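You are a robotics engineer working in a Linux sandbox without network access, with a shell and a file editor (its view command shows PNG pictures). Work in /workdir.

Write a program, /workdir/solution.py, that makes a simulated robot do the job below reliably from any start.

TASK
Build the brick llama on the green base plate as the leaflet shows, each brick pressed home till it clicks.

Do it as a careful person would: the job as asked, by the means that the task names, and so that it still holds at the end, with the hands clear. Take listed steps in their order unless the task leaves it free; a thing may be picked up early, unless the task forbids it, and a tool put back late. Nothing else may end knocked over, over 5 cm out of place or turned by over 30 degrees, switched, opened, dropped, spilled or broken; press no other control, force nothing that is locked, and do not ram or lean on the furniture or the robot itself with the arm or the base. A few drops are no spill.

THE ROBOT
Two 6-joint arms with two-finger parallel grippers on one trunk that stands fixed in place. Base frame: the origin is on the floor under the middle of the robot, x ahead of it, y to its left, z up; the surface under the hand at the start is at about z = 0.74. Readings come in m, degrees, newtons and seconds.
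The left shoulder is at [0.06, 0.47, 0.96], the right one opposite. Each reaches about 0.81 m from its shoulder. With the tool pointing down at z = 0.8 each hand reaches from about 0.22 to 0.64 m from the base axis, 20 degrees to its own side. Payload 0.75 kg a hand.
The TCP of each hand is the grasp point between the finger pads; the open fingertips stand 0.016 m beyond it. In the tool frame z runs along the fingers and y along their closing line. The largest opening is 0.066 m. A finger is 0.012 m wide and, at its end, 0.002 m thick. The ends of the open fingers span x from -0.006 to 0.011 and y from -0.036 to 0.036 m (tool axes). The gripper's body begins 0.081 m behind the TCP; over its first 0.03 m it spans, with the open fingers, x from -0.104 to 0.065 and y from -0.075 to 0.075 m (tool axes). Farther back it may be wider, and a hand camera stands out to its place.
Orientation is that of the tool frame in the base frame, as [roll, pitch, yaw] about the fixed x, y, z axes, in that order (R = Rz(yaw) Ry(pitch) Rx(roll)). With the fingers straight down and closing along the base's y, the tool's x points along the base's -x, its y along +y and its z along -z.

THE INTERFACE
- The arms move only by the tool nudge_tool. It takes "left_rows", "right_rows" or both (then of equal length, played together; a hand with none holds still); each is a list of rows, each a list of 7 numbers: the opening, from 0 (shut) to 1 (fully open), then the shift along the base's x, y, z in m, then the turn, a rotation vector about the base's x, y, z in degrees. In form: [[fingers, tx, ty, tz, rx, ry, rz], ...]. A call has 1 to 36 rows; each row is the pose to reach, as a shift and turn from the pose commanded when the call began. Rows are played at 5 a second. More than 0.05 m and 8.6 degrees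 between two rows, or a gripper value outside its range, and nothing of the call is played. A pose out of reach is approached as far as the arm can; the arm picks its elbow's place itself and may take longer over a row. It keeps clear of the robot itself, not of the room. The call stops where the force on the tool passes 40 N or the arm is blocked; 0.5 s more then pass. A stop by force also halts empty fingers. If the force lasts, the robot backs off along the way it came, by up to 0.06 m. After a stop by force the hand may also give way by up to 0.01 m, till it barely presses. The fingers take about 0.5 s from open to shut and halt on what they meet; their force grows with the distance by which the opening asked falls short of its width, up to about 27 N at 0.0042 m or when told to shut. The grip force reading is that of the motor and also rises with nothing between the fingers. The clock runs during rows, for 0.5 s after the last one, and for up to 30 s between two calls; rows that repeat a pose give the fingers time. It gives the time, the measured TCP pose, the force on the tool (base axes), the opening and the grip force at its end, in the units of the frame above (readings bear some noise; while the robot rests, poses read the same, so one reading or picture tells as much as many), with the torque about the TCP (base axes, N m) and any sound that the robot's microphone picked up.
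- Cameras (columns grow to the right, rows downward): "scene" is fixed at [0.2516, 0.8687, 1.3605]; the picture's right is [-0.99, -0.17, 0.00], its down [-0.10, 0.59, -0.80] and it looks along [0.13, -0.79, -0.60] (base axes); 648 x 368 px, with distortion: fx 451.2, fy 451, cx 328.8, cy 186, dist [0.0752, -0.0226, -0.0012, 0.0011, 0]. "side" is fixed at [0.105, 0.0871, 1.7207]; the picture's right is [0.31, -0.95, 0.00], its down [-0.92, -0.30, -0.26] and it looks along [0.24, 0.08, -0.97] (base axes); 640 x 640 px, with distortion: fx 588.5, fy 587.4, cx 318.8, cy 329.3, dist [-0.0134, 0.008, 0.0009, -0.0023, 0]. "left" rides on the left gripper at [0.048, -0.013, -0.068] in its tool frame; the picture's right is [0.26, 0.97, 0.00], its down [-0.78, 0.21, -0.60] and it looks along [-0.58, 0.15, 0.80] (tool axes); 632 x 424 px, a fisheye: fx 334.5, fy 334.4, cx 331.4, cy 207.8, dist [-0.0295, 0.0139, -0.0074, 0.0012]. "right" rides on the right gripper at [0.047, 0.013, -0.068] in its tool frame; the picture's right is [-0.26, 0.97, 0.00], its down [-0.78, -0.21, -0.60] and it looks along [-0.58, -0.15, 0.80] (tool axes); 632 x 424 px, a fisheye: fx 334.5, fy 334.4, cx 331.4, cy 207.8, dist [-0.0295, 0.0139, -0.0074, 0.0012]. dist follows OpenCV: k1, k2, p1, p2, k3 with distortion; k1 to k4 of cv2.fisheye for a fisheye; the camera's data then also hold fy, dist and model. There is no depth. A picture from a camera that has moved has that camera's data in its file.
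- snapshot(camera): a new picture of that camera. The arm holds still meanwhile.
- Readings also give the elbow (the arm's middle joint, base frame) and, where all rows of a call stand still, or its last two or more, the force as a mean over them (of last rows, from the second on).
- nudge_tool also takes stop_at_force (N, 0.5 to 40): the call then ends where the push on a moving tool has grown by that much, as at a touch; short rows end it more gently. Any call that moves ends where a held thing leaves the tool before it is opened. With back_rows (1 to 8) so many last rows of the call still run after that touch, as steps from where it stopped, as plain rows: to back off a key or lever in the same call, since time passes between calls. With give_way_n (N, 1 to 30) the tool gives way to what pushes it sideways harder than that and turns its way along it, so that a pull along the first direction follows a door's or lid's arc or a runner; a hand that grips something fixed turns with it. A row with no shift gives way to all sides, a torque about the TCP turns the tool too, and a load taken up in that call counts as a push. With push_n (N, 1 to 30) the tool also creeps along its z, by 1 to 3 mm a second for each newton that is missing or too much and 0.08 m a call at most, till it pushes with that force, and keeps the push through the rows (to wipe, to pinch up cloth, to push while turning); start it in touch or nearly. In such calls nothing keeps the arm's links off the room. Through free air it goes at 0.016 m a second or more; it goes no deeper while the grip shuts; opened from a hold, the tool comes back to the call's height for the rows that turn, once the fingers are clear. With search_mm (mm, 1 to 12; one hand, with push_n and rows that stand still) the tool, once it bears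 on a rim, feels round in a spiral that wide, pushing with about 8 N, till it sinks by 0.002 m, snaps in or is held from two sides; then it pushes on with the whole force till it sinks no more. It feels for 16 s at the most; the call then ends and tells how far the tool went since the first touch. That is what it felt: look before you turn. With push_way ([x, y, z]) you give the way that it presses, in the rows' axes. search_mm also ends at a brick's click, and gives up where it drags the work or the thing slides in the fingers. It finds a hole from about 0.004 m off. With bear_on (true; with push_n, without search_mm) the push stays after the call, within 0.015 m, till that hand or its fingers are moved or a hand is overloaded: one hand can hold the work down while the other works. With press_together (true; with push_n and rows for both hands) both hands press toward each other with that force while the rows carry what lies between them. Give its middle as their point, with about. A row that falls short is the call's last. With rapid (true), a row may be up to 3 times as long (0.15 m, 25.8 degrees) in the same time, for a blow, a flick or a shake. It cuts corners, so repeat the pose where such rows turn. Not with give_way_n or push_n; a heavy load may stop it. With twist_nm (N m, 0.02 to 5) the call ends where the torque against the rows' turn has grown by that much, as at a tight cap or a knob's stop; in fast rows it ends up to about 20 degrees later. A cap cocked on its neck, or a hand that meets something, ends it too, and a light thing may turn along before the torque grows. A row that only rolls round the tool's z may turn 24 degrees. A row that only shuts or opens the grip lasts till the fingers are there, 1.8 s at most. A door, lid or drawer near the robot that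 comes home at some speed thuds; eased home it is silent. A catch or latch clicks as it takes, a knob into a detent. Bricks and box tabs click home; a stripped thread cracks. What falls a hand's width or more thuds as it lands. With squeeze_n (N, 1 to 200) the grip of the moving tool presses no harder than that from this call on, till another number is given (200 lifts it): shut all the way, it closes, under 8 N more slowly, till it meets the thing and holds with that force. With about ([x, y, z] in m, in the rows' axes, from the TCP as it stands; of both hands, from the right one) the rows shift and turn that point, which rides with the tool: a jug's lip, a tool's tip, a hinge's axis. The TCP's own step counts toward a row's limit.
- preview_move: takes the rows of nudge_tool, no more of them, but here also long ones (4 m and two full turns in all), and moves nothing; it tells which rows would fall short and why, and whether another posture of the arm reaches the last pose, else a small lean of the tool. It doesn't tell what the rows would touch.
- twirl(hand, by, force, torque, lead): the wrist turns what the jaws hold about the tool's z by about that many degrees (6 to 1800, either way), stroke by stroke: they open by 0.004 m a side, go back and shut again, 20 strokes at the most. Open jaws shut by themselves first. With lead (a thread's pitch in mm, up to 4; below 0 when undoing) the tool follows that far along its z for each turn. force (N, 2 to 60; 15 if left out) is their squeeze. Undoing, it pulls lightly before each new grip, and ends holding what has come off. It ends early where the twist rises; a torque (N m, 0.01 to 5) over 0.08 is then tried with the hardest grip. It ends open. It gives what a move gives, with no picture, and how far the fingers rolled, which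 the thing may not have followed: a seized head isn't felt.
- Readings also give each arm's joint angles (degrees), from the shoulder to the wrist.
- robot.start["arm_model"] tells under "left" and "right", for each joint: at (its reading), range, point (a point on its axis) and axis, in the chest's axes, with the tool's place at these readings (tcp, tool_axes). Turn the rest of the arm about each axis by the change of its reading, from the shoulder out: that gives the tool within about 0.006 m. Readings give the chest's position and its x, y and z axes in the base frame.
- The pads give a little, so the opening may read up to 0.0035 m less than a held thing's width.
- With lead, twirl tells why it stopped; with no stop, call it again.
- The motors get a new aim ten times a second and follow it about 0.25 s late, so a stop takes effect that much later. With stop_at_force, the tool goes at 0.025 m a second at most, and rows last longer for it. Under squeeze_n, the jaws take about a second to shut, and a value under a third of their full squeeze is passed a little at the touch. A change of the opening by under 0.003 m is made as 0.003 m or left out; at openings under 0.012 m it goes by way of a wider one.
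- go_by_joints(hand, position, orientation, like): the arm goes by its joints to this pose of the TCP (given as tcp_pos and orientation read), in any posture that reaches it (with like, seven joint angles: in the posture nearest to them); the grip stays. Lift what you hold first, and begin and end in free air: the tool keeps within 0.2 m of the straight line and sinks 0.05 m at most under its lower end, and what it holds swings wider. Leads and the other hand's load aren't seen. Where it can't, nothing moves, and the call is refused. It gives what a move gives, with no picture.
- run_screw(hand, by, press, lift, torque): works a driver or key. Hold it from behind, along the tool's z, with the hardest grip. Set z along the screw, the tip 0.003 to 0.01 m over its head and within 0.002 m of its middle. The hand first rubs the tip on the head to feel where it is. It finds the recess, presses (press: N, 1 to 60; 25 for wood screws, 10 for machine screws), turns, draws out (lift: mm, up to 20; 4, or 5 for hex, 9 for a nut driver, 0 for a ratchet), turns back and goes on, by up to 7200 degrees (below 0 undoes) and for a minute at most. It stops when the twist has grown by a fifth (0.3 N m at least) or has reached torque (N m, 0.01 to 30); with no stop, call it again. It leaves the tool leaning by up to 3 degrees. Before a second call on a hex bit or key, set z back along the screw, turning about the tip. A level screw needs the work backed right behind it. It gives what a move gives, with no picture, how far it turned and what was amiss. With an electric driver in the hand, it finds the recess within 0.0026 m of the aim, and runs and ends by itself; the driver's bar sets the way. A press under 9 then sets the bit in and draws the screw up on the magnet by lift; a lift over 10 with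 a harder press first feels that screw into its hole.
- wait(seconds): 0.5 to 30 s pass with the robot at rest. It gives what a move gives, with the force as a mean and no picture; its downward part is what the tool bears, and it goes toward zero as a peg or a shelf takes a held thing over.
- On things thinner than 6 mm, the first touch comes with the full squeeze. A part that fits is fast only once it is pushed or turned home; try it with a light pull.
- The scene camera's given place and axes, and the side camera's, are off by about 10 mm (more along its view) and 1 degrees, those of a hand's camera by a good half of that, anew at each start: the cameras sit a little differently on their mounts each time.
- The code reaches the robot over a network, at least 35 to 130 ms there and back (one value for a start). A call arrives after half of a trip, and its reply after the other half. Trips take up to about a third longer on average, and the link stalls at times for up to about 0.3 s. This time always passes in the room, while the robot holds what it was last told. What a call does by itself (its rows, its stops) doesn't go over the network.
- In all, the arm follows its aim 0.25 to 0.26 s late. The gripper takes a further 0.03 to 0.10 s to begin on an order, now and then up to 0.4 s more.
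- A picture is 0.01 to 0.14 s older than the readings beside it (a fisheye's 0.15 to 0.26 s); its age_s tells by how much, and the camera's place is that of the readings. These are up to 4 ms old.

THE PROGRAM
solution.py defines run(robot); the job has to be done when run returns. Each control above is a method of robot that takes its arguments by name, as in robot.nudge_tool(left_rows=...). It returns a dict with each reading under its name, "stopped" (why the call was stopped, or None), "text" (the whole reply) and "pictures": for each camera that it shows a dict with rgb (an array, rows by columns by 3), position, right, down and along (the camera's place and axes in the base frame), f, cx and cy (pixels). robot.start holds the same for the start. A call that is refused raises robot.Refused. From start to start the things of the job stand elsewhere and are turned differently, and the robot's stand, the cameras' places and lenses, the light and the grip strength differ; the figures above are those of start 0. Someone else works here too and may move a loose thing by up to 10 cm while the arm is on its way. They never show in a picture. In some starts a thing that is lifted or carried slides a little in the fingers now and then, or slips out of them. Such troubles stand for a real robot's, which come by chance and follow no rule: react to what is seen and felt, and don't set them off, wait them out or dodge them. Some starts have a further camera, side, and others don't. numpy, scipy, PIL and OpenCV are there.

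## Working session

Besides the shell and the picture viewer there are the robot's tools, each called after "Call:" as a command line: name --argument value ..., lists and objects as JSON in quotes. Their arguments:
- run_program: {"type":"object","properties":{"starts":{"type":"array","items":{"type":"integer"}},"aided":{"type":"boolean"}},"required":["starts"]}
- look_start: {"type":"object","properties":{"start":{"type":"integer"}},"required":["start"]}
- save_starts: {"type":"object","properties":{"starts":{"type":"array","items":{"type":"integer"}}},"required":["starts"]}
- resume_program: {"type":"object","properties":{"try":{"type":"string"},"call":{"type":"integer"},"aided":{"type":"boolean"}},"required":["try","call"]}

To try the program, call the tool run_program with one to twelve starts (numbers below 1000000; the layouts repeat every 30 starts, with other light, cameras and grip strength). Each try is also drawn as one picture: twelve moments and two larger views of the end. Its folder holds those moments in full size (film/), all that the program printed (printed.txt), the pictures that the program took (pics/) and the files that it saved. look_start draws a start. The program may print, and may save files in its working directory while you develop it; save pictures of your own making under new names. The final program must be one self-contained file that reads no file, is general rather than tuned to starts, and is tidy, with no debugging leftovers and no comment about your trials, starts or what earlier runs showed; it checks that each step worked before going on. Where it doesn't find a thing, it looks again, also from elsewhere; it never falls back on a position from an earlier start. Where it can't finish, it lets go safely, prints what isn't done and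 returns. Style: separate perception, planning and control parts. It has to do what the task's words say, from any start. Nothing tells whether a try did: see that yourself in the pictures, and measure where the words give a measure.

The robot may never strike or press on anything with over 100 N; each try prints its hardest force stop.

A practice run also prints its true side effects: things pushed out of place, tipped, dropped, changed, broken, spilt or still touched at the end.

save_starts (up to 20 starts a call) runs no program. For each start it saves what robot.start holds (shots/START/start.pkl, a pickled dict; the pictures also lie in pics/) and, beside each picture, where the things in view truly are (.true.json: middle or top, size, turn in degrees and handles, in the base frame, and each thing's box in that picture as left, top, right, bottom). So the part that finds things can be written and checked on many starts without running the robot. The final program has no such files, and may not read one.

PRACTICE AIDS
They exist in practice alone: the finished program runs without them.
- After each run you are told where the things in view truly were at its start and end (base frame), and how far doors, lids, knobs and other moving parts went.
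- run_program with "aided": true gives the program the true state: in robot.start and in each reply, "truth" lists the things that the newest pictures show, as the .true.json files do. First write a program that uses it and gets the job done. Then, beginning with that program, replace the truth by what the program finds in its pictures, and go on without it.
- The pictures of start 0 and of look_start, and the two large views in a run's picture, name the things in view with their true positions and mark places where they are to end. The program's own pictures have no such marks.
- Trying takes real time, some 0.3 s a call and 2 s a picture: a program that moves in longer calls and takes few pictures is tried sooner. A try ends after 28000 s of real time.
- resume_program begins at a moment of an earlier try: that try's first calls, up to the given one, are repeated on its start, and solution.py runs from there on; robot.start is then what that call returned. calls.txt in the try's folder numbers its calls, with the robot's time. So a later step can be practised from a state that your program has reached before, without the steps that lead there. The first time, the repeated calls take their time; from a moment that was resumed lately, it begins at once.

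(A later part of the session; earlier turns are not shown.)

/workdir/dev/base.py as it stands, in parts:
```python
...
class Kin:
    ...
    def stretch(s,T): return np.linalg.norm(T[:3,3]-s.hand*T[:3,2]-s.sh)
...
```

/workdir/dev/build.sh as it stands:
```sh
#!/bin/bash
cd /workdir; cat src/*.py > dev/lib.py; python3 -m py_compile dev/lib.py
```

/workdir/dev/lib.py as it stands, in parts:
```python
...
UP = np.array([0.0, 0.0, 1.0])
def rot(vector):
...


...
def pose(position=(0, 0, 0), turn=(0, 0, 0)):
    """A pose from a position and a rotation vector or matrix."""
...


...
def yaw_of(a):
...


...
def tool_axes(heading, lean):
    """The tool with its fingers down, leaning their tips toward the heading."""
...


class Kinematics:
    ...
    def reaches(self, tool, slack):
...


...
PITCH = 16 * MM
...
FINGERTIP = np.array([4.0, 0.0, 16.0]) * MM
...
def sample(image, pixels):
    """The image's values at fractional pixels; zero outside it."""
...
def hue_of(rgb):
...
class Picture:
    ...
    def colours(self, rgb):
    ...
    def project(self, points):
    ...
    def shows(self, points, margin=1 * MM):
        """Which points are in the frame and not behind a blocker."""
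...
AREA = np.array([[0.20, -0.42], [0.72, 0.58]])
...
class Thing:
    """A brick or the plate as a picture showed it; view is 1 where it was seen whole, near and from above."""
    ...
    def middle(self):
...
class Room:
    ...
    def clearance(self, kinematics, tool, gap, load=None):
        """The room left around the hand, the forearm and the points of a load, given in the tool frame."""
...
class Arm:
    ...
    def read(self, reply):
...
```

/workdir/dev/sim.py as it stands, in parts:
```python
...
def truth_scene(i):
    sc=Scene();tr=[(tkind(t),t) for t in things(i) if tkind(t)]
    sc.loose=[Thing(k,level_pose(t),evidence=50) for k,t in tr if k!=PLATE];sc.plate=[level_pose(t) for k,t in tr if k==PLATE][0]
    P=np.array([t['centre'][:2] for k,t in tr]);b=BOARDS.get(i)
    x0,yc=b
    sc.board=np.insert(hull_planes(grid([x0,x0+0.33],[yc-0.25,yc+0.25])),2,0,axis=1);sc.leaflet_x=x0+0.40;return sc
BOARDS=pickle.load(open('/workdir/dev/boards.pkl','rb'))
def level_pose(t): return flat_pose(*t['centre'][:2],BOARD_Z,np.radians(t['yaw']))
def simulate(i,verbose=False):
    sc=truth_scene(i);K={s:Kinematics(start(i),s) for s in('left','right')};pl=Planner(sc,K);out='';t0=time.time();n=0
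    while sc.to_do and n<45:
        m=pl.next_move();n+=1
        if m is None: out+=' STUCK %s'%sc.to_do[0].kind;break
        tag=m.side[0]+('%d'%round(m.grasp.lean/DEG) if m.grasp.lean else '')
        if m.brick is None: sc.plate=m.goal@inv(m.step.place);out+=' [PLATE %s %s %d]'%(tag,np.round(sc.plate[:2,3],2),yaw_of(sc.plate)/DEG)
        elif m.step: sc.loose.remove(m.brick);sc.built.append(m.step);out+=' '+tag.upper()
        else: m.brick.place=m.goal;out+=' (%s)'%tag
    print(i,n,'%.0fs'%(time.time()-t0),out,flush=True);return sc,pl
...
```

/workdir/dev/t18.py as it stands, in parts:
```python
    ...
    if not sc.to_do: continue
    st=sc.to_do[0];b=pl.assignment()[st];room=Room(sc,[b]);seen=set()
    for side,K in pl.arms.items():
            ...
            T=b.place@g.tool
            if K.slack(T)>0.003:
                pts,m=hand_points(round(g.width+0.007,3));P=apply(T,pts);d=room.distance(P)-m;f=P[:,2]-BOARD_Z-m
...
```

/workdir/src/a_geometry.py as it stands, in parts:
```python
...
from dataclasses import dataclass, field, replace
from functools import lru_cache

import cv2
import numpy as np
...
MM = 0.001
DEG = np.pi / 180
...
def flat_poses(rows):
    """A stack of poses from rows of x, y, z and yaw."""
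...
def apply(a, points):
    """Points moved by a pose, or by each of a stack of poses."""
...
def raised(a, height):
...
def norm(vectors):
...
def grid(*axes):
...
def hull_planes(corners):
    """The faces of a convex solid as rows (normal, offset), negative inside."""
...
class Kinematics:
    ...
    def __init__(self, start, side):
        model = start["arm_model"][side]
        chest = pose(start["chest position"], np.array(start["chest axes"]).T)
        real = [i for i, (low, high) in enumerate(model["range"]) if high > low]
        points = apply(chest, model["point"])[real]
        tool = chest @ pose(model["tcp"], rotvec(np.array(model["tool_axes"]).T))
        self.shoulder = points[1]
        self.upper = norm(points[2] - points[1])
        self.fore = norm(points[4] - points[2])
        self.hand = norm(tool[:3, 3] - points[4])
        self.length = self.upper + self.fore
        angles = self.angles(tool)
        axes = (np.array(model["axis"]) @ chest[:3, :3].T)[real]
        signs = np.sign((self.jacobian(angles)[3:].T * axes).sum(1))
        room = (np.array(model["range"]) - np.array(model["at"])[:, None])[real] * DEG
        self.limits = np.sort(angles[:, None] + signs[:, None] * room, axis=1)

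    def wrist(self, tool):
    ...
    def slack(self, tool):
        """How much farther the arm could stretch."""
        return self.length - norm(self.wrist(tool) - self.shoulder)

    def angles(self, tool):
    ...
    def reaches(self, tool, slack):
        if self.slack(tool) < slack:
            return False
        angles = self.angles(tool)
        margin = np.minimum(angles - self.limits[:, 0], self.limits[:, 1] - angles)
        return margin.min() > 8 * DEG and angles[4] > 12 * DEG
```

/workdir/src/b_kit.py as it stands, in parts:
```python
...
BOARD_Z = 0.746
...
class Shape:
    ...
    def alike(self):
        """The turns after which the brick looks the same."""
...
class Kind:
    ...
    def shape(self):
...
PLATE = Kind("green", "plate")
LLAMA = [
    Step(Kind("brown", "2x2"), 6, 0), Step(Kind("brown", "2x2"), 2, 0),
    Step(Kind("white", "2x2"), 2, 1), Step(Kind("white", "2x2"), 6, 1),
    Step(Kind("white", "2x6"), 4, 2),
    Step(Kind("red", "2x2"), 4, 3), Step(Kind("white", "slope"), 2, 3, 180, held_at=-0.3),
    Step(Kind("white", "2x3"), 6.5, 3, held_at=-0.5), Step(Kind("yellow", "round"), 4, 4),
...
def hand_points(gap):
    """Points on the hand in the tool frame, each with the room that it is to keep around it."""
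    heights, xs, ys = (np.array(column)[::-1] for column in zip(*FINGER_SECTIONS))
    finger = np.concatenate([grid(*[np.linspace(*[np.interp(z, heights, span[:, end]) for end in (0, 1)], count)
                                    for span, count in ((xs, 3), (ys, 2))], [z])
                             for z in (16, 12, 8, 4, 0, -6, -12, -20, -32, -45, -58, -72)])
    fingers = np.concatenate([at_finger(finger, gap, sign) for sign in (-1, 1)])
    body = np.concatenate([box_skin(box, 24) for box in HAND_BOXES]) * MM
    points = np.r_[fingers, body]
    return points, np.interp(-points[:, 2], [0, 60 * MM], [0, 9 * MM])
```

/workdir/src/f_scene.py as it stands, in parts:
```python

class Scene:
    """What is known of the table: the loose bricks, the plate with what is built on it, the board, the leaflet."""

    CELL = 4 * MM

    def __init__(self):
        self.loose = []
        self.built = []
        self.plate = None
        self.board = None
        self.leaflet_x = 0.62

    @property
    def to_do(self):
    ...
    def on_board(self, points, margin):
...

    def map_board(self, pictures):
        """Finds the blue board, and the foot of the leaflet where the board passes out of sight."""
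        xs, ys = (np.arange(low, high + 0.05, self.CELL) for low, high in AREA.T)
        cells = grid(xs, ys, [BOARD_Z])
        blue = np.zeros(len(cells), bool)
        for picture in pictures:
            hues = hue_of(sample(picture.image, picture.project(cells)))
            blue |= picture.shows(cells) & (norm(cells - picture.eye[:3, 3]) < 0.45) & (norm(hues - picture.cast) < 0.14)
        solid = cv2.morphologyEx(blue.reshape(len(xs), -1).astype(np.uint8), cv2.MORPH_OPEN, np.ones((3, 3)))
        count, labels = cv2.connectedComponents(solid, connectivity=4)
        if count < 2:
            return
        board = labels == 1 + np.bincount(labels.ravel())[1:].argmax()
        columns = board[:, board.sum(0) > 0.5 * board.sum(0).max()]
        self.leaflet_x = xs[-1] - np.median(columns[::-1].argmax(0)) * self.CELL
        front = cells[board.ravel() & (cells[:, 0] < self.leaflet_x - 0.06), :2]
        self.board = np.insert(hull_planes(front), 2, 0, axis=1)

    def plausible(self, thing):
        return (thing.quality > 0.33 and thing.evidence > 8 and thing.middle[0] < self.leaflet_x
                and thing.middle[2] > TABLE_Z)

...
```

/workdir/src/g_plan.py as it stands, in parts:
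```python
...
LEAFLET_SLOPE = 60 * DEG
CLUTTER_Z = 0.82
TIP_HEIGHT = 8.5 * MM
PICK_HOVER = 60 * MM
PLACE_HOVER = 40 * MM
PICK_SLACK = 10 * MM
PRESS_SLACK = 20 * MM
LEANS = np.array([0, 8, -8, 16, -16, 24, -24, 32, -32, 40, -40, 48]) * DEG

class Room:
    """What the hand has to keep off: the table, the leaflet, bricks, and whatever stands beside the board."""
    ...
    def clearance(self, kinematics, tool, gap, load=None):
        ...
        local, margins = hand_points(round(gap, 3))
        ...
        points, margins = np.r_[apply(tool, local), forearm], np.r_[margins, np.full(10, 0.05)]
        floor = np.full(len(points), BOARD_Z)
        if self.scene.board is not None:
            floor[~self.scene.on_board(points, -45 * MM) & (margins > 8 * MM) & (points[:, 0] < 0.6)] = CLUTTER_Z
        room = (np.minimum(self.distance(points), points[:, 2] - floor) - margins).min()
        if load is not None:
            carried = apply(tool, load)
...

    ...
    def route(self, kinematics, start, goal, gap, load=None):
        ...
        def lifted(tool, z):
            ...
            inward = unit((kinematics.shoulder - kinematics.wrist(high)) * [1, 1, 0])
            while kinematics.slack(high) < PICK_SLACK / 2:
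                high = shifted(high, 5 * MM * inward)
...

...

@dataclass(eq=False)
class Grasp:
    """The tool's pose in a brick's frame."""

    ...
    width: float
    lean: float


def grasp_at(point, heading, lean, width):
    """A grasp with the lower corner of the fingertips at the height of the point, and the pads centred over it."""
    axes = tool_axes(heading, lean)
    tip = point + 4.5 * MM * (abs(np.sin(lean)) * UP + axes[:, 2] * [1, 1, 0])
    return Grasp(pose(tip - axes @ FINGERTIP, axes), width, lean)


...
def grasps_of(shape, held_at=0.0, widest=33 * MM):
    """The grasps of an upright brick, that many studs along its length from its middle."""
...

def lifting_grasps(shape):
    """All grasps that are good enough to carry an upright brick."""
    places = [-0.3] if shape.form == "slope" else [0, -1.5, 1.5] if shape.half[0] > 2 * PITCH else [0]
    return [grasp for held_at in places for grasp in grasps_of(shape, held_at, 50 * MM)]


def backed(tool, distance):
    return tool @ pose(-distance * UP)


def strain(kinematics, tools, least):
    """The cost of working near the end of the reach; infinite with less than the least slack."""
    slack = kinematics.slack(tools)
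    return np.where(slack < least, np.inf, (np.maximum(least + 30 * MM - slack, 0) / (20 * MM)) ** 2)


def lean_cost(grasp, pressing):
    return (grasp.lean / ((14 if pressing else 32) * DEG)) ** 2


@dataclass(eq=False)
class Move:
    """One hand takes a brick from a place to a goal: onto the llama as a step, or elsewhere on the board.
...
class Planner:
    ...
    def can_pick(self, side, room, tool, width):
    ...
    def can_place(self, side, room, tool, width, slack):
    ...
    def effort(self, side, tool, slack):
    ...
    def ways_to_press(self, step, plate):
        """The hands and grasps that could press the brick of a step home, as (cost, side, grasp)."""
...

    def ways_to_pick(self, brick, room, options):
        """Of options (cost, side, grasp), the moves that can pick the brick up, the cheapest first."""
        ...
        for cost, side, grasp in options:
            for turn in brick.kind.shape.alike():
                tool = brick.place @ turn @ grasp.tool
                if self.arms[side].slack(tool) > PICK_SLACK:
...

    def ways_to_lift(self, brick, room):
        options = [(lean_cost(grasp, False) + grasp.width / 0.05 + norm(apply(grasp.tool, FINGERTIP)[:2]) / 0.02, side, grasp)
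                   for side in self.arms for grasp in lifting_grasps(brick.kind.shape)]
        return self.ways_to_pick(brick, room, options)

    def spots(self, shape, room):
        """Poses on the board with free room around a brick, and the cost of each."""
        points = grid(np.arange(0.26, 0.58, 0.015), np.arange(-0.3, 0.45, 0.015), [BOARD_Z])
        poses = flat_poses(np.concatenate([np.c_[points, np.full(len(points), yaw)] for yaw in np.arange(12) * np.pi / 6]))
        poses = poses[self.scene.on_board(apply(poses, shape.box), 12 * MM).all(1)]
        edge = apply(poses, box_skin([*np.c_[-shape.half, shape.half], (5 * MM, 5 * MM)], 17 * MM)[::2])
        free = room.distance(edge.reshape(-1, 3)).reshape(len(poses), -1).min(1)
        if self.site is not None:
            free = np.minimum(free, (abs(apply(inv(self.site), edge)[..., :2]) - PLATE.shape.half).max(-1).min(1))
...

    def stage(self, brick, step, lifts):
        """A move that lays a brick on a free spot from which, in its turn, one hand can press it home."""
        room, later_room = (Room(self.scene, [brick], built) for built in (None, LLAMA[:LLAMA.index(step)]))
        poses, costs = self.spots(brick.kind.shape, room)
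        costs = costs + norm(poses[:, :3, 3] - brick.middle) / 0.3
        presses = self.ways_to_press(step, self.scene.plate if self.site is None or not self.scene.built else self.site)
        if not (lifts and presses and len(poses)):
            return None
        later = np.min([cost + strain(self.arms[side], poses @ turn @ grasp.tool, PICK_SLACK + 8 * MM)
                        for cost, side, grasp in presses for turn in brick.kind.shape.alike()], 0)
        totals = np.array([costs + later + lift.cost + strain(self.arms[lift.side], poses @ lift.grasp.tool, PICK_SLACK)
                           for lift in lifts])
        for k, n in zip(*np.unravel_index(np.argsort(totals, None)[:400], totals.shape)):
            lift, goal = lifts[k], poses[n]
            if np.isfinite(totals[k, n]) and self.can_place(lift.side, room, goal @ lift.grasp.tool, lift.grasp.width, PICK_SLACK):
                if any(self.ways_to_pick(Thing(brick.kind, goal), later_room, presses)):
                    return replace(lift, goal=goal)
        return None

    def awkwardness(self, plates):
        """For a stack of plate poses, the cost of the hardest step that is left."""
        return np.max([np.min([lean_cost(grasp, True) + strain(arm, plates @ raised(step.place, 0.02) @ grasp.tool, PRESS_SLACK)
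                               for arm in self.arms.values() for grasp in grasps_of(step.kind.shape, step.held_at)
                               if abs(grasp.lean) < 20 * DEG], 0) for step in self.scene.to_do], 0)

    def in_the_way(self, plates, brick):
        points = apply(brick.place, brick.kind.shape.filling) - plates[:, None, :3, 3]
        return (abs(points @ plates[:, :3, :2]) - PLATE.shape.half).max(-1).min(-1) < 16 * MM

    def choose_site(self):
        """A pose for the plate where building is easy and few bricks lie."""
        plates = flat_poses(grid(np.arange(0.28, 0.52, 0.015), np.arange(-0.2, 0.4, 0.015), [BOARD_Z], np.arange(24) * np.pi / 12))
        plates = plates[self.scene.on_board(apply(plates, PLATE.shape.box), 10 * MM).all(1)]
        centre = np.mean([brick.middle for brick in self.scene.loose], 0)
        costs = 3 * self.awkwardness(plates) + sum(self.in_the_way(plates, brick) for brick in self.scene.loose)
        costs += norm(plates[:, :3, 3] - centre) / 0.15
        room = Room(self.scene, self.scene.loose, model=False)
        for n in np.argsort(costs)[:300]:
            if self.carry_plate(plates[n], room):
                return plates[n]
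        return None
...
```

```bash
cd /workdir && python - <<'E'
p='/workdir/src/a_geometry.py';s=open(p).read()
s=s.replace('''        """How much farther the arm could stretch."""
        return self.length - norm(self.wrist(tool) - self.shoulder)
''','''        """How much farther the arm could stretch before it is nearly straight or the shoulder is at its stop."""
        to = self.wrist(tool) - self.shoulder
        out, up = norm(to[..., :2]), to[..., 2]
        lowest = 2.2 * DEG - self.limits[1, 1]
        at_stop = self.fore - np.hypot(out - self.upper * np.cos(lowest), up - self.upper * np.sin(lowest))
        straight = self.upper + self.fore - 8 * MM - norm(to)
        return np.minimum(straight, np.where((up < out * np.tan(lowest)) & (out > self.upper), at_stop, np.inf))
''')
s=s.replace("        self.length = self.upper + self.fore\n","")
s=s.replace("return margin.min() > 8 * DEG and angles[4] > 12 * DEG","return margin[1] > 2 * DEG and margin[[0, 2, 3, 4, 5]].min() > 8 * DEG and angles[4] > 15 * DEG")
open(p,'w').write(s)
p='/workdir/src/b_kit.py';s=open(p).read()
s=s.replace("[0, 9 * MM])","[0, 6 * MM])")
open(p,'w').write(s)
p='/workdir/src/f_scene.py';s=open(p).read()
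a=s.index('    def map_board');b=s.index('    def plausible')
s=s[:a]+'''    def height_under(self, points):
        """How high the things beside the board may stand under these points."""
        cells = np.clip(((points[:, :2] - AREA[0]) / self.CELL).astype(int), 0, np.array(self.heights.shape) - 1)
        return self.heights[tuple(cells.T)]

    def map_table(self, pictures):
        """Finds the blue board, the leaflet's foot where the board passes out of sight, and bulky bystanders."""
        xs, ys = (np.arange(low, high + 0.05, self.CELL) for low, high in AREA.T)
        cells = grid(xs, ys, [BOARD_Z])
        blue, bulky = np.zeros((2, len(cells)), bool)
        for picture in pictures:
            rgb = sample(picture.image, picture.project(cells))
            clear = picture.shows(cells) & (norm(cells - picture.eye[:3, 3]) < 0.45)
            blue |= clear & (norm(hue_of(rgb) - picture.cast) < 0.14)
            bulky |= clear & np.isin(picture.colours(rgb), ("board", "yellow", "green"))

        def blobs(mask, size):
            return cv2.morphologyEx(mask.reshape(len(xs), -1).astype(np.uint8), cv2.MORPH_OPEN, np.ones((size, size)))

        count, labels = cv2.connectedComponents(blobs(blue, 3), connectivity=4)
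        if count < 2:
            return
        board = labels == 1 + np.bincount(labels.ravel())[1:].argmax()
        columns = board[:, board.sum(0) > 0.5 * board.sum(0).max()]
        self.leaflet_x = xs[-1] - np.median(columns[::-1].argmax(0)) * self.CELL
        front = cells[board.ravel() & (cells[:, 0] < self.leaflet_x), :2]
        self.board = np.insert(hull_planes(front), 2, 0, axis=1)
        beside = ~self.on_board(cells, -20 * MM) & (cells[:, 0] < self.leaflet_x)
        tall = cv2.dilate(blobs(bulky & beside, 8), np.ones((9, 9)))
        self.heights = np.where(tall, BULKY_Z, np.where(beside, CLOTH_Z, BOARD_Z).reshape(tall.shape))

'''+s[b:]
s=s.replace('''        self.leaflet_x = 0.62
''','''        self.leaflet_x = 0.62
        self.heights = np.full((1, 1), BULKY_Z)
''')
s=s.replace('''

class Scene:''','''

CLOTH_Z = 0.784
BULKY_Z = 0.820


class Scene:''',1)
open(p,'w').write(s)

p='/workdir/src/g_plan.py';s=open(p).read()
s=s.replace("CLUTTER_Z = 0.82\n","").replace("PICK_SLACK = 10 * MM\nPRESS_SLACK = 20 * MM","PICK_SLACK = 1 * MM\nPRESS_SLACK = 10 * MM")
s=s.replace("[0, 8, -8, 16, -16, 24, -24, 32, -32, 40, -40, 48]","[0, 8, -8, 16, -16, 24, -24, 30, -30, 35, -35, 40, -40, 44, 48]")
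s=s.replace('''        floor = np.full(len(points), BOARD_Z)
        if self.scene.board is not None:
            floor[~self.scene.on_board(points, -45 * MM) & (margins > 8 * MM) & (points[:, 0] < 0.6)] = CLUTTER_Z
''','''        floor = np.where(margins > 5 * MM, self.scene.height_under(points), BOARD_Z)
''')
s=s.replace("while kinematics.slack(high) < PICK_SLACK / 2:","while kinematics.slack(high) < 0:")
a=s.index('    def stage(');
s=s[:a]+'''    def stage(self, brick, step, lifts):
        """A move that lays a brick on a free spot from which, in its turn, one hand can press it home."""
        room, later_room = Room(self.scene, [brick]), self.room_at(step, [brick])
        poses, costs = self.spots(brick.kind.shape, room)
        presses = self.ways_to_press(step, later_room.scene.plate)
        if not (lifts and presses and len(poses)):
            return None
        costs += norm(poses[:, :3, 3] - brick.middle) / 0.3
        costs += np.min([cost + strain(self.arms[side], poses @ turn @ grasp.tool, PICK_SLACK + 8 * MM)
                         for cost, side, grasp in presses for turn in brick.kind.shape.alike()], 0)
        totals = np.array([costs + lift.cost + strain(self.arms[lift.side], poses @ lift.grasp.tool, PICK_SLACK + 3 * MM)
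                           for lift in lifts])
        order = np.argsort(totals, None)[:np.isfinite(totals).sum()]
        for k, n in zip(*np.unravel_index(order[(np.arange(400) ** 2 // 20)[np.arange(400) ** 2 // 20 < len(order)]], totals.shape)):
            lift, goal = lifts[k], poses[n]
            if (self.can_place(lift.side, room, goal @ lift.grasp.tool, lift.grasp.width, PICK_SLACK)
                    and any(self.ways_to_pick(Thing(brick.kind, goal), later_room, presses))):
                return replace(lift, goal=goal)
        return None

    def room_at(self, step, without):
        """The room as it will be when a step's turn has come."""
        later = copy.copy(self.scene)
        later.built = LLAMA[:LLAMA.index(step)]
        later.plate = self.site if self.site is not None and later.built else later.plate
        return Room(later, without)

    def awkwardness(self, plates):
        """For a stack of plate poses, the cost of the hardest step that is left."""
        return np.max([np.min([lean_cost(grasp, True) + strain(arm, plates @ raised(step.place, 0.02) @ grasp.tool, PRESS_SLACK)
                               for arm in self.arms.values() for grasp in grasps_of(step.kind.shape, step.held_at)
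                               if abs(grasp.lean) < 20 * DEG], 0) for step in self.scene.to_do], 0)

    def in_the_way(self, plates, brick):
        points = apply(brick.place, brick.kind.shape.filling) - plates[:, None, :3, 3]
        return (abs(points @ plates[:, :3, :2]) - PLATE.shape.half).max(-1).min(-1) < 16 * MM

    def choose_site(self):
        """A pose for the plate where building is easy and few bricks lie."""
        plates = flat_poses(grid(np.arange(0.28, 0.52, 0.015), np.arange(-0.2, 0.4, 0.015), [BOARD_Z], np.arange(24) * np.pi / 12))
        plates = plates[self.scene.on_board(apply(plates, PLATE.shape.box), 10 * MM).all(1)]
        centre = np.mean([brick.middle for brick in self.scene.loose], 0)
        costs = 3 * self.awkwardness(plates) + sum(self.in_the_way(plates, brick) for brick in self.scene.loose)
        costs += norm(plates[:, :3, 3] - centre) / 0.15
        room = Room(self.scene, self.scene.loose, model=False)
        return next((plates[n] for n in np.argsort(costs)[:300] if self.carry_plate(plates[n], room)), None)

    def carry_plate(self, site, room):
        """A move that takes the plate to the site by one of its top bricks."""
        built = self.scene.built or LLAMA[:1]
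        tops = [s for s in built if not any(o.layer > s.layer and abs(o.middle - s.middle) < 2 for o in built)]
        for step in sorted(tops, key=lambda s: abs(s.middle - 5)):
            around = Room(self.scene, built=[other for other in built if other is not step])
            place = self.scene.plate @ step.place
            options = [(lean_cost(grasp, False) + self.effort(side, place @ grasp.tool, PICK_SLACK), side, grasp)
                       for side in self.arms for grasp in grasps_of(step.kind.shape, step.held_at)]
            for cost, side, grasp in sorted(options, key=lambda option: option[0]):
                if (cost < np.inf and self.can_place(side, room, site @ step.place @ grasp.tool, grasp.width, PICK_SLACK)
                        and self.can_pick(side, around, place @ grasp.tool, grasp.width)):
                    return Move(side, None, place, grasp, site @ step.place, step)
        return None

    def assignment(self):
        """A loose brick for each step that is left, as far as there are any; the best known and nearest first."""
        counts, chosen = Counter(step.kind for step in self.scene.to_do), {}
        for kind, count in counts.items():
            bricks = sorted((t for t in self.scene.loose if t.kind == kind), key=lambda t: -t.evidence * t.view)[:count]
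            bricks.sort(key=lambda t: min(norm(t.middle - arm.shoulder) for arm in self.arms.values()))
            chosen.update(zip((step for step in self.scene.to_do if step.kind == kind), bricks))
        return {step: chosen[step] for step in self.scene.to_do if step in chosen}

    def put_aside(self, step, bricks, unblock=True):
        """A move that stages the brick of a step or, first, a brick that is in the hand's way there."""
        brick = bricks[step]
        lifts = self.ways_to_lift(brick, Room(self.scene, [brick]))
        move = self.stage(brick, step, list(islice(lifts, 12)))
        if move or not unblock:
            return move
        for lift in islice(self.ways_to_lift(brick, Room(self.scene, bricks.values())), 6):
            for other in bricks:
                alone = Room(self.scene, [t for t in self.scene.loose if t is not bricks[other]])
                if other is not step and not self.can_pick(lift.side, alone, lift.place @ lift.grasp.tool, lift.grasp.width):
                    move = self.put_aside(other, bricks, unblock=False)
                    if move:
                        return move
        return None

    def build_step(self, step, bricks):
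        presses = self.ways_to_press(step, self.scene.plate)
        for brick in sorted((b for b in bricks.values() if b.kind == step.kind), key=lambda b: b is not bricks[step]):
            for move in self.ways_to_pick(brick, Room(self.scene, [brick]), presses):
                return replace(move, step=step, goal=self.scene.plate @ step.place)
        return self.put_aside(step, bricks)

    def face_plate(self):
        """Turns the llama's nose to the handier end of the bare plate."""
        plates = self.scene.plate @ np.array(PLATE.shape.alike())
        first = [min((way[0] for way in self.ways_to_press(LLAMA[0], plate)), default=50) for plate in plates]
        self.scene.plate = plates[np.argmin(3 * np.minimum(self.awkwardness(plates), 2) + first)]

    def moves(self):
        """The moves that are called for, the most urgent first; None stands for one that cannot be made."""
        scene, bricks = self.scene, self.assignment()
        if not scene.built:
            self.face_plate()
        if self.awkwardness(scene.plate[None])[0] < (2 if len(scene.built) < 2 else 4):
            self.site = None
        elif self.site is None:
            self.site = self.choose_site()
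        for step in list(bricks)[1:]:
            used = [bricks[earlier] for earlier in bricks if LLAMA.index(earlier) <= LLAMA.index(step)]
            if not any(self.ways_to_lift(bricks[step], self.room_at(step, used))):
                yield self.put_aside(step, bricks)
        if self.site is not None and scene.built:
            in_the_way = [step for step in bricks if self.in_the_way(self.site[None], bricks[step])[0]]
            yield from (self.put_aside(step, bricks) for step in in_the_way)
            if not in_the_way:
                yield self.carry_plate(self.site, Room(scene, model=False))
        if scene.to_do[0] in bricks:
            yield self.build_step(scene.to_do[0], bricks)

    def next_move(self):
        return next(filter(None, self.moves()), None)
'''
open(p,'w').write(s)
p='/workdir/src/a_geometry.py';s=open(p).read()
s=s.replace("from functools import lru_cache\n","from functools import lru_cache\nfrom itertools import islice\n")
open(p,'w').write(s)
p='/workdir/dev/sim.py';s=open(p).read()
s=s.replace("sc.leaflet_x=x0+0.40;return sc","""sc.leaflet_x=x0+0.40
    xs,ys=(np.arange(a,b+0.05,sc.CELL) for a,b in AREA.T);C=grid(xs,ys,[0]);sc.heights=np.where(abs(C[:,1]-yc)<0.27,BOARD_Z,np.where(C[:,1]>yc,BULKY_Z,CLOTH_Z)).reshape(len(xs),-1);return sc""")
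open(p,'w').write(s)
E
dev/build.sh; cd dev; export OMP_NUM_THREADS=1 OPENBLAS_NUM_THREADS=1; python sim.py $(seq 0 14) > /tmp/o1 2>&1 &  python sim.py $(seq 15 29) > /tmp/o2 2>&1; wait; cat /tmp/o1 /tmp/o2
```

```text
0 17 4s  L L8 L-8 L L8 L8 L8 (r24) L L8 L (r8) L (r44) L8 L L
1 18 6s  L8 [PLATE l8 [0.42 0.25] 180] (l30) L L L L L L (r8) L (r16) L L8 L8 L L-16 L
2 19 8s  (l) (l-8) R16 [PLATE l-30 [0.37 0.15] 45] L L L16 L L8 L (r) L L-16 L8 (r) L L8 L L-8
3 17 3s  L8 R16 R16 L L L8 L8 L L8 L (l-40) L (r) L8 L (l30) L
4 1 2s  STUCK brown 2x2
5 16 4s  (l24) L L8 L L L L L L16 L L L L16 L (l44) L
6 20 9s  (l) (r) L16 [PLATE l16 [0.43 0.13] 119] (r30) L8 L16 L L8 L L (r) L L-16 L (r) L L L L-16
7 19 5s  (r16) L (r30) L8 L8 L L L L (r) L (r) L L (l35) L L-16 L L-8
8 14 6s  (l16) (l-30) L16 (r) L8 L8 L16 L L L8 L L L STUCK white 2x2
9 21 10s  (l) L16 [PLATE l24 [0.4  0.09] 105] (l48) L L L16 L L L L (r30) L8 L (r8) L8 (r24) L8 (l-24) L L8
10 19 4s  L16 (r) L L (r24) L L L16 L-8 (r) L (r16) L L (r44) L L16 L L-8
11 12 7s  (l16) L8 [PLATE l8 [0.46 0.13] 59] L8 L L L L L (r) L STUCK yellow round
12 16 4s  (l24) L L16 L8 L L L8 L8 (r16) L8 L-16 L L L-16 L8 L
13 15 3s  L8 L16 R16 R16 L L L (r) L8 R16 L R16 L-16 L L
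14 17 4s  (l35) R-16 R8 R8 L8 L-16 L-16 (l) R8 R24 L24 L8 L8 L16 L16 (r35) L8
15 17 4s  L L24 L8 L L L (l) L8 (r24) L L8 L L16 L-8 L (r44) L
16 21 7s  (r) (l8) (l) L-24 [PLATE l30 [0.39 0.07] 89] L8 L L L8 L L (r) L8 L L (r8) L (r16) L8 L-8 L-8
17 20 5s  L-24 [PLATE l30 [0.45 0.25] -150] (r) L8 L L8 L-16 L L (r24) L (r16) L L-16 (r16) L (r) L L L-8
18 20 8s  L-16 [PLATE l16 [0.45 0.09] 59] R16 L L8 (l40) L L L (r24) L (l24) L L (r) L8 (r30) L L8 L
19 16 5s  (l8) L L-16 L L L L L (l44) L L L L-8 L L L
20 18 8s  (l) R24 (l8) [PLATE r35 [0.42 0.13] -59] L8 L L L L L8 (l35) L L-16 L8 L8 L L L
21 20 5s  L8 L8 R16 L16 L L8 L (r) L8 (r24) L (l40) L (r8) L (r) L8 L-8 (r35) L
22 16 5s  L L16 L-8 L L8 L8 L-8 (l35) L L8 L L (r) L8 L-8 L
23 21 10s  R-24 [PLATE r30 [ 0.42 -0.14] -15] R-16 R R (l16) R8 (l) R R8 (r) R R R (l8) R R-8 (l) R (l) R
24 11 5s  (l35) L8 (r16) L L L8 L (l35) L L STUCK white 2x3
25 18 5s  R16 [PLATE l8 [0.39 0.07] 119] (r35) R16 L L L L8 L (r16) L L L8 L8 (r) L8 L L8
26 19 5s  L R8 L (r) L L L L (l16) L L (r35) L8 (r16) L (r8) L L L
27 21 9s  (r24) (l44) (r30) L16 (r48) L16 L8 L8 L L8 L L (r) L16 (l35) L (r) L16 L L-8 STUCK white slope
28 10 5s  L L16 L16 L L8 L8 L16 (r24) L STUCK yellow round
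29 18 6s  L (r16) L L L L L L (r) L L8 L (r40) L (r) L L STUCK white slope
```

```bash
cd /workdir/dev; sed -i 's/if K.slack(T)>0.003:/if K.slack(T)>-0.012:/' t18.py; sed -i "s/room=Room(sc,\[b\]);seen=set()/room=Room(sc,[b]);print(' ',b.middle*1e3,yaw_of(b.place)\/DEG,len(list(pl.ways_to_lift(b,room))),len(pl.ways_to_press(st,sc.plate)),sc.leaflet_x)/" t18.py;  python t18.py 4 8 11 24 27 28 29 | cut -c1-170
```

```text
4 1 1s  STUCK brown 2x2
  [ 454.  -175.   755.6] -145.0 92 12 0.6900000000000002
   r 0 slack 106 False [  37.  -37.   73.    0.   54. -178.] clear 8 obj 20 [ 15. -34. -12.] floor 8 [ -0. -20.  16.]
   r 8 slack 77 False [  37.  -32.   63.    0.   67. -178.] clear 8 obj 18 [ 15. -34. -12.] floor 8 [ 10. -20.  16.]
   r -8 slack 134 False [  37.  -41.   82.   -0.   42. -178.] clear 8 obj 22 [ 14. -32.  -6.] floor 8 [ -0. -20.  16.]
   r 16 slack 48 False [  37.  -26.   51.    0.   81. -179.] clear 8 obj 16 [ 15. -34. -12.] floor 8 [ 10. -20.  16.]
   r -16 slack 158 False [  37.  -44.   90.   -1.   29. -177.] clear 8 obj 24 [ 14. -32.  -6.] floor 8 [ -0. -20.  16.]
   r 24 slack 19 False [  37.  -18.   37.    1.   95. -179.] clear 8 obj 13 [ 15. -34. -12.] floor 8 [ 10. -20.  16.]
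   r -24 slack 178 False [  37.  -47.   97.   -3.   16. -175.] clear 9 obj 26 [ 14. -32.  -6.] floor 9 [ -0. -20.  16.]
   r 30 slack -3 False [  37.  -10.   22.    1.  107. -178.] clear 8 obj 11 [ 17. -38. -20.] floor 8 [ 10. -20.  16.]
   r -30 slack 187 False [  37.  -47.  101.  -11.    6. -167.] clear -3 obj 27 [ 14. -32.  -6.] floor 8 [ -0. -20.  16.]
   r -35 slack 190 False [  37.  -47.  105. -152.    3.  -26.] clear -15 obj 28 [ 13. -29.   0.] floor 8 [ -0. -20.  16.]
   r -40 slack 188 False [  38.  -47.  108. -172.   11.   -6.] clear -28 obj 28 [ 12. -27.   4.] floor 9 [ -0. -20.  16.]
   r 0 slack 102 True [ 36. -36.  71.   0.  55.  91.] clear 8 obj 32 [14. 32. -6.] floor 8 [ -0. -20.  16.]
   r 8 slack 101 True [ 40. -36.  71. -10.  56. 100.] clear 8 obj 29 [ 15.  34. -12.] floor 8 [ 10. -20.  16.]
   r -8 slack 102 True [ 33. -36.  71.  10.  56.  82.] clear 8 obj 34 [  2.  34. -12.] floor 8 [ -0. -20.  16.]
   r 16 slack 96 True [ 43. -35.  70. -19.  59. 108.] clear 8 obj 26 [ 15.  34. -12.] floor 8 [ 10. -20.  16.]
   r -16 slack 98 True [ 30. -35.  71.  19.  57.  74.] clear 8 obj 34 [  2.  34. -12.] floor 8 [ -0. -20.  16.]
   r 24 slack 89 True [ 46. -33.  68. -27.  63. 115.] clear 8 obj 21 [ 17.  38. -20.] floor 8 [ 10. -20.  16.]
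   r -24 slack 92 True [ 26. -33.  70.  27.  61.  66.] clear 9 obj 35 [  2.  34. -12.] floor 9 [ -0. -20.  16.]
   r 30 slack 82 True [ 48. -31.  67. -32.  66. 120.] clear 8 obj 14 [ 66.   9. -58.] floor 8 [ 10. -20.  16.]
   r -30 slack 85 True [ 24. -32.  68.  33.  64.  61.] clear -3 obj 35 [  2.  34. -12.] floor 8 [ -0. -20.  16.]
   r 35 slack 75 True [ 50. -30.  65. -36.  69. 123.] clear 7 obj 7 [ 66.   9. -58.] floor 8 [ 10. -20.  16.]
   r -35 slack 79 True [ 23. -30.  67.  38.  67.  58.] clear -15 obj 32 [-40.  76. -76.] floor 8 [ -0. -20.  16.]
   r 40 slack 67 True [ 52. -28.  64. -40.  73. 126.] clear -1 obj -1 [ 66.   9. -58.] floor 8 [ 10. -20.  16.]
   r -40 slack 71 True [ 21. -28.  66.  42.  70.  55.] clear -28 obj 24 [-40.  76. -76.] floor 9 [ -0. -20.  16.]
   r 44 slack 60 True [ 53. -26.  62. -43.  75. 128.] clear -6 obj -6 [ 66.   9. -58.] floor 8 [ 10. -20.  16.]
   r 48 slack 52 True [ 54. -24.  61. -46.  78. 129.] clear -6 obj -6 [ 66.   9. -58.] floor 8 [ 10. -20.  16.]
   r 0 slack 98 True [ 37. -36.  70.   0.  56.   2.] clear 8 obj 19 [-11.  34. -12.] floor 8 [ -0. -20.  16.]
   r 8 slack 126 True [ 37. -40.  79.  -0.  43.   2.] clear 8 obj 21 [-9. 32. -6.] floor 8 [ 10. -20.  16.]
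   r -8 slack 69 True [ 37. -30.  60.   0.  69.   2.] clear 8 obj 16 [-11.  34. -12.] floor 8 [ -0. -20.  16.]
   r 16 slack 152 True [ 37. -44.  87.  -1.  30.   3.] clear 8 obj 23 [-9. 32. -6.] floor 8 [ 10. -20.  16.]
   r -16 slack 40 True [ 37. -24.  48.   0.  82.   1.] clear 8 obj 14 [-11.  34. -12.] floor 8 [ -0. -20.  16.]
   r 24 slack 173 True [ 37. -46.  95.  -3.  17.   5.] clear 8 obj 25 [-9. 32. -6.] floor 8 [ 10. -20.  16.]
   r -24 slack 11 True [ 37. -15.  32.   1.  97.   1.] clear 9 obj 11 [-14.  38. -20.] floor 9 [ -0. -20.  16.]
   r 30 slack 184 False [ 37. -47. 100.  -9.   7.  11.] clear 0 obj 27 [-7. 29.  0.] floor 8 [ 10. -20.  16.]
   r -30 slack -11 False [ 36.  -5.  14.   1. 111.   2.] clear 8 obj 8 [-14.  38. -20.] floor 8 [ -0. -20.  16.]
   r 35 slack 189 False [  37.  -47.  103. -129.    2.  131.] clear -8 obj 27 [-7. 29.  0.] floor 8 [ 10. -20.  16.]
   r 40 slack 190 False [  37.  -47.  107. -171.   10.  173.] clear -16 obj 28 [-7. 29.  0.] floor 8 [ 10. -20.  16.]
   r 44 slack 187 False [  38.  -47.  109. -174.   17.  176.] clear -22 obj 29 [-5. 27.  4.] floor 8 [ 10. -20.  16.]
   r 48 slack 181 False [  38.  -46.  111. -175.   24.  177.] clear -29 obj 29 [-5. 27.  4.] floor 8 [ 10. -20.  16.]
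   r 0 slack 102 True [ 37. -36.  71.   0.  55. -88.] clear 8 obj 29 [-11. -34. -12.] floor 8 [ -0. -20.  16.]
   r 8 slack 102 True [ 34. -36.  71.  10.  56. -97.] clear 8 obj 32 [ -9. -32.  -6.] floor 8 [ 10. -20.  16.]
   r -8 slack 100 True [ 41. -36.  71. -10.  56. -79.] clear 8 obj 25 [-11. -34. -12.] floor 8 [ -0. -20.  16.]
   r 16 slack 99 True [  30.  -36.   71.   19.   57. -105.] clear 8 obj 34 [  2. -34. -12.] floor 8 [ 10. -20.  16.]
   r -16 slack 94 True [ 44. -35.  69. -19.  59. -71.] clear 8 obj 21 [-14. -38. -20.] floor 8 [ -0. -20.  16.]
   r 24 slack 94 True [  27.  -34.   70.   28.   61. -113.] clear 8 obj 34 [  2. -34. -12.] floor 8 [ 10. -20.  16.]
   r -24 slack 87 True [ 47. -33.  68. -27.  63. -64.] clear 9 obj 17 [-14. -38. -20.] floor 9 [ -0. -20.  16.]
   r 30 slack 88 True [  25.  -32.   69.   33.   64. -118.] clear 0 obj 35 [  2. -34. -12.] floor 8 [ 10. -20.  16.]
   r -30 slack 79 True [ 49. -31.  66. -32.  66. -60.] clear 8 obj 11 [-104.   32.  -81.] floor 8 [ -0. -20.  16.]
   r 35 slack 82 True [  23.  -31.   68.   38.   66. -121.] clear -8 obj 35 [  2. -34. -12.] floor 8 [ 10. -20.  16.]
   r -35 slack 72 True [ 51. -29.  65. -36.  69. -56.] clear -1 obj -1 [-104.   32.  -81.] floor 8 [ -0. -20.  16.]
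   r 40 slack 75 True [  22.  -29.   66.   42.   70. -125.] clear -16 obj 29 [ 40. -76. -76.] floor 8 [ 10. -20.  16.]
   r -40 slack 63 True [ 52. -27.  63. -40.  73. -54.] clear -5 obj -5 [-104.   32.  -81.] floor 9 [ -0. -20.  16.]
   r 44 slack 68 True [  20.  -27.   65.   45.   72. -127.] clear -22 obj 23 [ 40. -76. -76.] floor 8 [ 10. -20.  16.]
   r 48 slack 61 True [  19.  -25.   64.   48.   75. -129.] clear -29 obj 17 [ 40. -76. -76.] floor 8 [ 10. -20.  16.]
8 14 6s  (l16) (l-30) L16 (r) L8 L8 L16 L L L8 L L L STUCK white 2x2
  [583.   26.  755.6] 1.0 0 20 0.657
   l 40 slack -7 False [-49.  -8.  23.  38.  53. -67.] clear 8 obj 21 [ 20.  76. -76.] floor 8 [ 10. -20.  16.]
   l 44 slack -4 False [-50. -10.  28.  45.  50. -74.] clear 8 obj 21 [  0.  76. -76.] floor 8 [ 10. -20.  16.]
   l 48 slack -1 False [-50. -11.  32.  52.  47. -81.] clear 8 obj 20 [  0.  76. -76.] floor 8 [ 10. -20.  16.]
   l -35 slack -11 False [-48.  -6.  17.  31.  58. 119.] clear 8 obj 21 [-20. -76. -76.] floor 8 [ -0. -20.  16.]
   l -40 slack -5 False [-49.  -9.  26.  39.  52. 111.] clear 9 obj 21 [  0. -76. -76.] floor 9 [ -0. -20.  16.]
11 12 7s  (l16) L8 [PLATE l8 [0.46 0.13] 59] L8 L L L L L (r) L STUCK yellow round
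  [615.  -50.  755.6] -112.0 0 16 0.681
   r -35 slack -5 False [ 31.  -9.  23.  27.  50. 130.] clear -15 obj 13 [-19. -21. -32.] floor 8 [ -0. -20.  16.]
   r -40 slack 2 True [ 30. -12.  32.  36.  42. 121.] clear -28 obj 9 [-19. -21. -32.] floor 9 [ -0. -20.  16.]
   r 35 slack -9 False [ 31.  -7.  18.  26.  52. -48.] clear -8 obj 7 [ 66.  28. -58.] floor 8 [ 10. -20.  16.]
   r 40 slack -1 False [ 30. -11.  29.  34.  44. -57.] clear -16 obj -1 [ 66.  28. -58.] floor 8 [ 10. -20.  16.]
   r 44 slack 4 True [ 30. -13.  34.  43.  39. -65.] clear -22 obj -8 [ 66.  28. -58.] floor 8 [ 10. -20.  16.]
   r 48 slack 8 True [ 29. -14.  39.  52.  36. -74.] clear -29 obj -14 [ 66.  28. -58.] floor 8 [ 10. -20.  16.]
24 11 5s  (l35) L8 (r16) L L L8 L (l35) L L STUCK white 2x3
  [630.   -5.  755.6] 11.0 0 10 0.7380000000000002
27 21 9s  (r24) (l44) (r30) L16 (r48) L16 L8 L8 L L8 L L (r) L16 (l35) L (r) L16 L L-8 STUCK white slope
  [599.  119.  755.6] -136.0 0 9 0.7020000000000002
28 10 5s  L L16 L16 L L8 L8 L16 (r24) L STUCK yellow round
  [575.  -31.  755.6] -101.0 0 10 0.6540000000000001
   r -30 slack -5 False [ 34.  -9.  21.  25.  58. 125.] clear -3 obj 46 [-40.  76. -76.] floor 8 [ -0. -20.  16.]
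   r -35 slack 3 True [ 33. -12.  30.  32.  51. 118.] clear -15 obj 43 [-40.  76. -76.] floor 8 [ -0. -20.  16.]
   r -40 slack 9 True [ 32. -14.  36.  41.  46. 109.] clear -28 obj 39 [-40.  76. -76.] floor 9 [ -0. -20.  16.]
   r 30 slack -9 False [ 34.  -6.  16.  24.  61. -53.] clear 0 obj 46 [ 40. -76. -76.] floor 8 [ 10. -20.  16.]
   r 35 slack -0 False [ 33. -11.  27.  31.  53. -60.] clear -8 obj 44 [ 40. -76. -76.] floor 8 [ 10. -20.  16.]
   r 40 slack 6 True [ 32. -13.  34.  40.  47. -69.] clear -16 obj 41 [ 40. -76. -76.] floor 8 [ 10. -20.  16.]
   r 44 slack 10 True [ 31. -14.  38.  47.  44. -76.] clear -22 obj 39 [ 40. -76. -76.] floor 8 [ 10. -20.  16.]
   r 48 slack 13 True [ 31. -15.  41.  56.  42. -84.] clear -29 obj 36 [ 40. -76. -76.] floor 8 [ 10. -20.  16.]
29 18 6s  L (r16) L L L L L L (r) L L8 L (r40) L (r) L L STUCK white slope
  [578.  100.  755.6] -108.0 0 10 0.669
```

```bash
cd /workdir && python - <<'E'
p='/workdir/src/g_plan.py';s=open(p).read()
s=s.replace('''    lean: float


def grasp_at(point, heading, lean, width):''','''    lean: float
    skew: float


def grasp_at(point, heading, lean, width, skew=0.0):''')
s=s.replace("    axes = tool_axes(heading, lean)\n","    axes = tool_axes(heading + skew, lean)\n")
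s=s.replace("    return Grasp(pose(tip - axes @ FINGERTIP, axes), width, lean)","    return Grasp(pose(tip - axes @ FINGERTIP, axes), width, lean, skew)")
a=s.index('def lifting_grasps');b=s.index('def backed')
s=s[:a]+'''def lifting_grasps(shape):
    """The grasps that are good for carrying an upright brick."""
    places = [-0.3] if shape.form == "slope" else [0, -1.5, 1.5] if shape.half[0] > 2 * PITCH else [0]
    return [grasp for held_at in places for grasp in grasps_of(shape, held_at, 50 * MM)]


def fetching_grasps(shape):
    """Grasps askew or near an end, which only serve to fetch a brick from the limit of the reach."""
    grasps = []
    for quarter in (0, 2) if shape.form == "slope" else range(4):
        along, across = shape.half[quarter % 2], shape.half[1 - quarter % 2]
        spare = 0 if shape.form in ("slope", "round") else max(along - 14 * MM, 0)
        skews = np.array([-45, -30, -15, 15, 30] if shape.form == "round" else [-20, -10, 0, 10, 20]) * DEG
        for skew, lean in grid(skews, LEANS[abs(LEANS) > 20 * DEG]) if across < 25 * MM else ():
            point = rot((0, 0, quarter * np.pi / 2))[:, 0] * -spare * np.sign(lean) + TIP_HEIGHT * UP
            point[0] -= 0.3 * PITCH * (shape.form == "slope")
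            width = 2 * across if shape.form == "round" else 2 * across / np.cos(skew) + 20 * MM * abs(np.tan(skew))
            grasps.append(grasp_at(point, quarter * np.pi / 2, lean, width, skew))
    return grasps


'''+s[b:]
a=s.index('    def ways_to_lift');b=s.index('    def spots')
s=s[:a]+'''    def ways_to_lift(self, brick, room):
        """The moves that can lift a brick in any way, those with a good grasp first."""
        for grasps in (lifting_grasps, fetching_grasps):
            options = [(lean_cost(grasp, False) + grasp.width / 0.05 + norm(apply(grasp.tool, FINGERTIP)[:2]) / 0.02, side, grasp)
                       for grasp in grasps(brick.kind.shape) for side in self.arms]
            found = False
            for move in self.ways_to_pick(brick, room, options, brick.kind.shape.alike()[:1]):
                found = True
                yield move
            if found:
                return

'''+s[b:]
s=s.replace('''    def ways_to_pick(self, brick, room, options):''','''    def ways_to_pick(self, brick, room, options, turns=None):''')
s=s.replace('''            for turn in brick.kind.shape.alike():
                tool = brick.place @ turn @ grasp.tool''','''            for turn in turns or brick.kind.shape.alike():
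                tool = brick.place @ turn @ grasp.tool''')
a=s.index('        order = np.argsort(totals, None)');b=s.index('    def room_at')
s=s[:a]+'''        for k, n in promising(totals):
            lift, goal = lifts[k], poses[n]
            if (self.can_place(lift.side, room, goal @ lift.grasp.tool, lift.grasp.width, PICK_SLACK)
                    and any(self.ways_to_pick(Thing(brick.kind, goal), later_room, presses))):
                return replace(lift, goal=goal)
        return None

'''+s[b:]
s=s.replace('''@dataclass(eq=False)
class Move:''','''def promising(costs, count=300):
    """Indices of finite costs from the least upward, skipping more and more of them."""
    order = np.argsort(costs, None)[:np.isfinite(costs).sum()]
    ranks = np.unique(np.geomspace(1, len(order), count).astype(int)) - 1 if len(order) else []
    return zip(*np.unravel_index(order[ranks], costs.shape))


@dataclass(eq=False)
class Move:''')
s=s.replace("next((plates[n] for n in np.argsort(costs)[:300] if self.carry_plate(plates[n], room)), None)","next((plates[n] for n in promising(costs) if self.carry_plate(plates[n], room)), None)")
open(p,'w').write(s)
p='/workdir/src/f_scene.py';s=open(p).read()
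s=s.replace("blue, bulky = np.zeros((2, len(cells)), bool)","seen, blue, bulky, cloth = np.zeros((4, len(cells)), bool)")
s=s.replace('''            bulky |= clear & np.isin(picture.colours(rgb), ("board", "yellow", "green"))
''','''            colours = picture.colours(rgb)
            bulky |= clear & np.isin(colours, ("board", "yellow", "green"))
            cloth |= clear & (colours == "teal")
            seen |= clear
''')
s=s.replace('''        tall = cv2.dilate(blobs(bulky & beside, 8), np.ones((9, 9)))
        self.heights = np.where(tall, BULKY_Z, np.where(beside, CLOTH_Z, BOARD_Z).reshape(tall.shape))
''','''        high = cv2.dilate(blobs(bulky & beside, 8), np.ones((9, 9)))
        low = cv2.dilate(blobs((cloth | ~seen) & beside, 6), np.ones((19, 19))) & beside.reshape(high.shape)
        self.heights = np.select([high > 0, low > 0], [BULKY_Z, CLOTH_Z], BOARD_Z)
''')
open(p,'w').write(s)
p='/workdir/dev/sim.py';s=open(p).read()
s=s.replace("np.where(abs(C[:,1]-yc)<0.27,BOARD_Z,","np.where((abs(C[:,1]-yc+0.015)<0.285),BOARD_Z,")
s=s.replace("if m.grasp.lean else '')","if m.grasp.lean else '')+('s%d'%round(m.grasp.skew/DEG) if m.grasp.skew else '')")
open(p,'w').write(s)
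E
dev/build.sh; cd dev; export OMP_NUM_THREADS=1 OPENBLAS_NUM_THREADS=1; python sim.py 4 8 11 24 > /tmp/o1 2>&1 &  python sim.py 27 28 29 > /tmp/o2 2>&1; wait; cat /tmp/o1 /tmp/o2
```

```text
4 1 1s  STUCK brown 2x2
8 18 6s  (l-30) L16 (r) L8 L8 L16 L L L8 L L (l24s20) L (l44s-10) L L L L
11 20 4s  (l16) L8 [PLATE l8 [0.46 0.13] 59] L8 L L L L L (r) L (r35s-30) L L (r) L (r16) L L L
24 11 4s  (l35) L8 (r16) L L L8 L (l35) L L STUCK white 2x3
27 22 5s  (l44) (l-35s-20) (l35) L (r44s-20) L16 L8 (r-16) L16 L L8 L-8 L (r) L16 (l35) L (r35) L L L-8 L
28 16 2s  L L16 L16 L L8 L8 L16 (r24) L (r35s-45) L8 L8 L L L L8
29 19 3s  (l-35s20) L (r16) L L L L L L (r) L L8 L (r40) L (r) L L L
```

```bash
cd /workdir/dev; cat > t19.py <<'E'
from sim import *
sc,pl=simulate(4);st=sc.to_do[0];br=pl.assignment();b=br[st];pr=pl.ways_to_press(st,sc.plate)
print(sc.plate[:2,3],yaw_of(sc.plate)/DEG,pl.site,[(round(c,1),s[0],round(g.lean/DEG)) for c,s,g in pr]);room=Room(sc,[b]);P,c=pl.spots(b.kind.shape,room);print(len(P),np.unique(P[:,:2,3].round(3),axis=0)[::12].T)
print([(t.kind.colour,t.middle[:2].round(2)) for t in sc.loose if t.kind==st.kind])
sc,pl=simulate(24);st=sc.to_do[0];b=pl.assignment()[st];room=Room(sc,[b]);K=pl.arms['right']
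for g in sorted(fetching_grasps(b.kind.shape),key=lambda g:-K.slack(b.place@g.tool))[:6]:
    T=b.place@g.tool;print(g.lean/DEG,g.skew/DEG,K.slack(T)*1e3,K.slack(raised(T,.04))*1e3,K.reaches(T,0),K.angles(T)/DEG,room.clearance(K,T,g.width+.007)*1e3)
E
python t19.py
```

```text
4 1 1s  STUCK brown 2x2
[0.46 0.02] 89.0 [[ 0.5  -0.87  0.    0.43]
 [ 0.87  0.5   0.    0.09]
 [ 0.    0.    1.    0.75]
 [ 0.    0.    0.    1.  ]] [(np.float64(1.1), 'l', -8), (np.float64(1.7), 'l', -16), (np.float64(3.3), 'l', -24), (np.float64(1.1), 'l', -8), (np.float64(1.7), 'l', -16), (np.float64(3.3), 'l', -24), (np.float64(1.0), 'l', 8), (np.float64(1.4), 'l', 16), (np.float64(3.1), 'l', 24), (np.float64(1.1), 'l', 8), (np.float64(1.4), 'l', 16), (np.float64(3.1), 'l', 24)]
964 [[ 0.32  0.34  0.36  0.41  0.46  0.48  0.5   0.53  0.57]
 [ 0.15  0.21 -0.15 -0.18 -0.17 -0.18  0.24  0.09  0.06]]
[('brown', array([ 0.58, -0.2 ])), ('brown', array([ 0.45, -0.18]))]
24 11 4s  (l35) L8 (r16) L L L8 L (l35) L L STUCK white 2x3
48.0 20.0 3.1966015274197956 16.026382427142217 True [ 41.89 -12.05  35.36 -23.3   20.78  29.27] 7.7568551745226255
44.0 20.0 -2.6181549752168354 8.520834854842118 False [ 41.69 -10.01  28.98 -15.71  28.43  21.63] 7.805341629541052
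48.0 10.0 -4.155396156706015 8.35077196851952 False [ 44.43  -9.5   30.05 -37.35  29.15  49.85] 7.7568551745226255
-40.0 20.0 -5.786227606485395 4.624008794653134 False [  41.6    -8.64   25.28  -12.07   34.44 -161.84] 8.500000000000064
44.0 10.0 -9.470382732786664 1.4128587029967887 False [ 44.03  -7.03  22.87 -27.7   35.78  40.07] 7.805341629541052
40.0 20.0 -9.91457274493779 -0.33349611644079014 False [ 41.49  -6.45  19.77 -11.04  37.67  16.86] 7.8572123903134505
```

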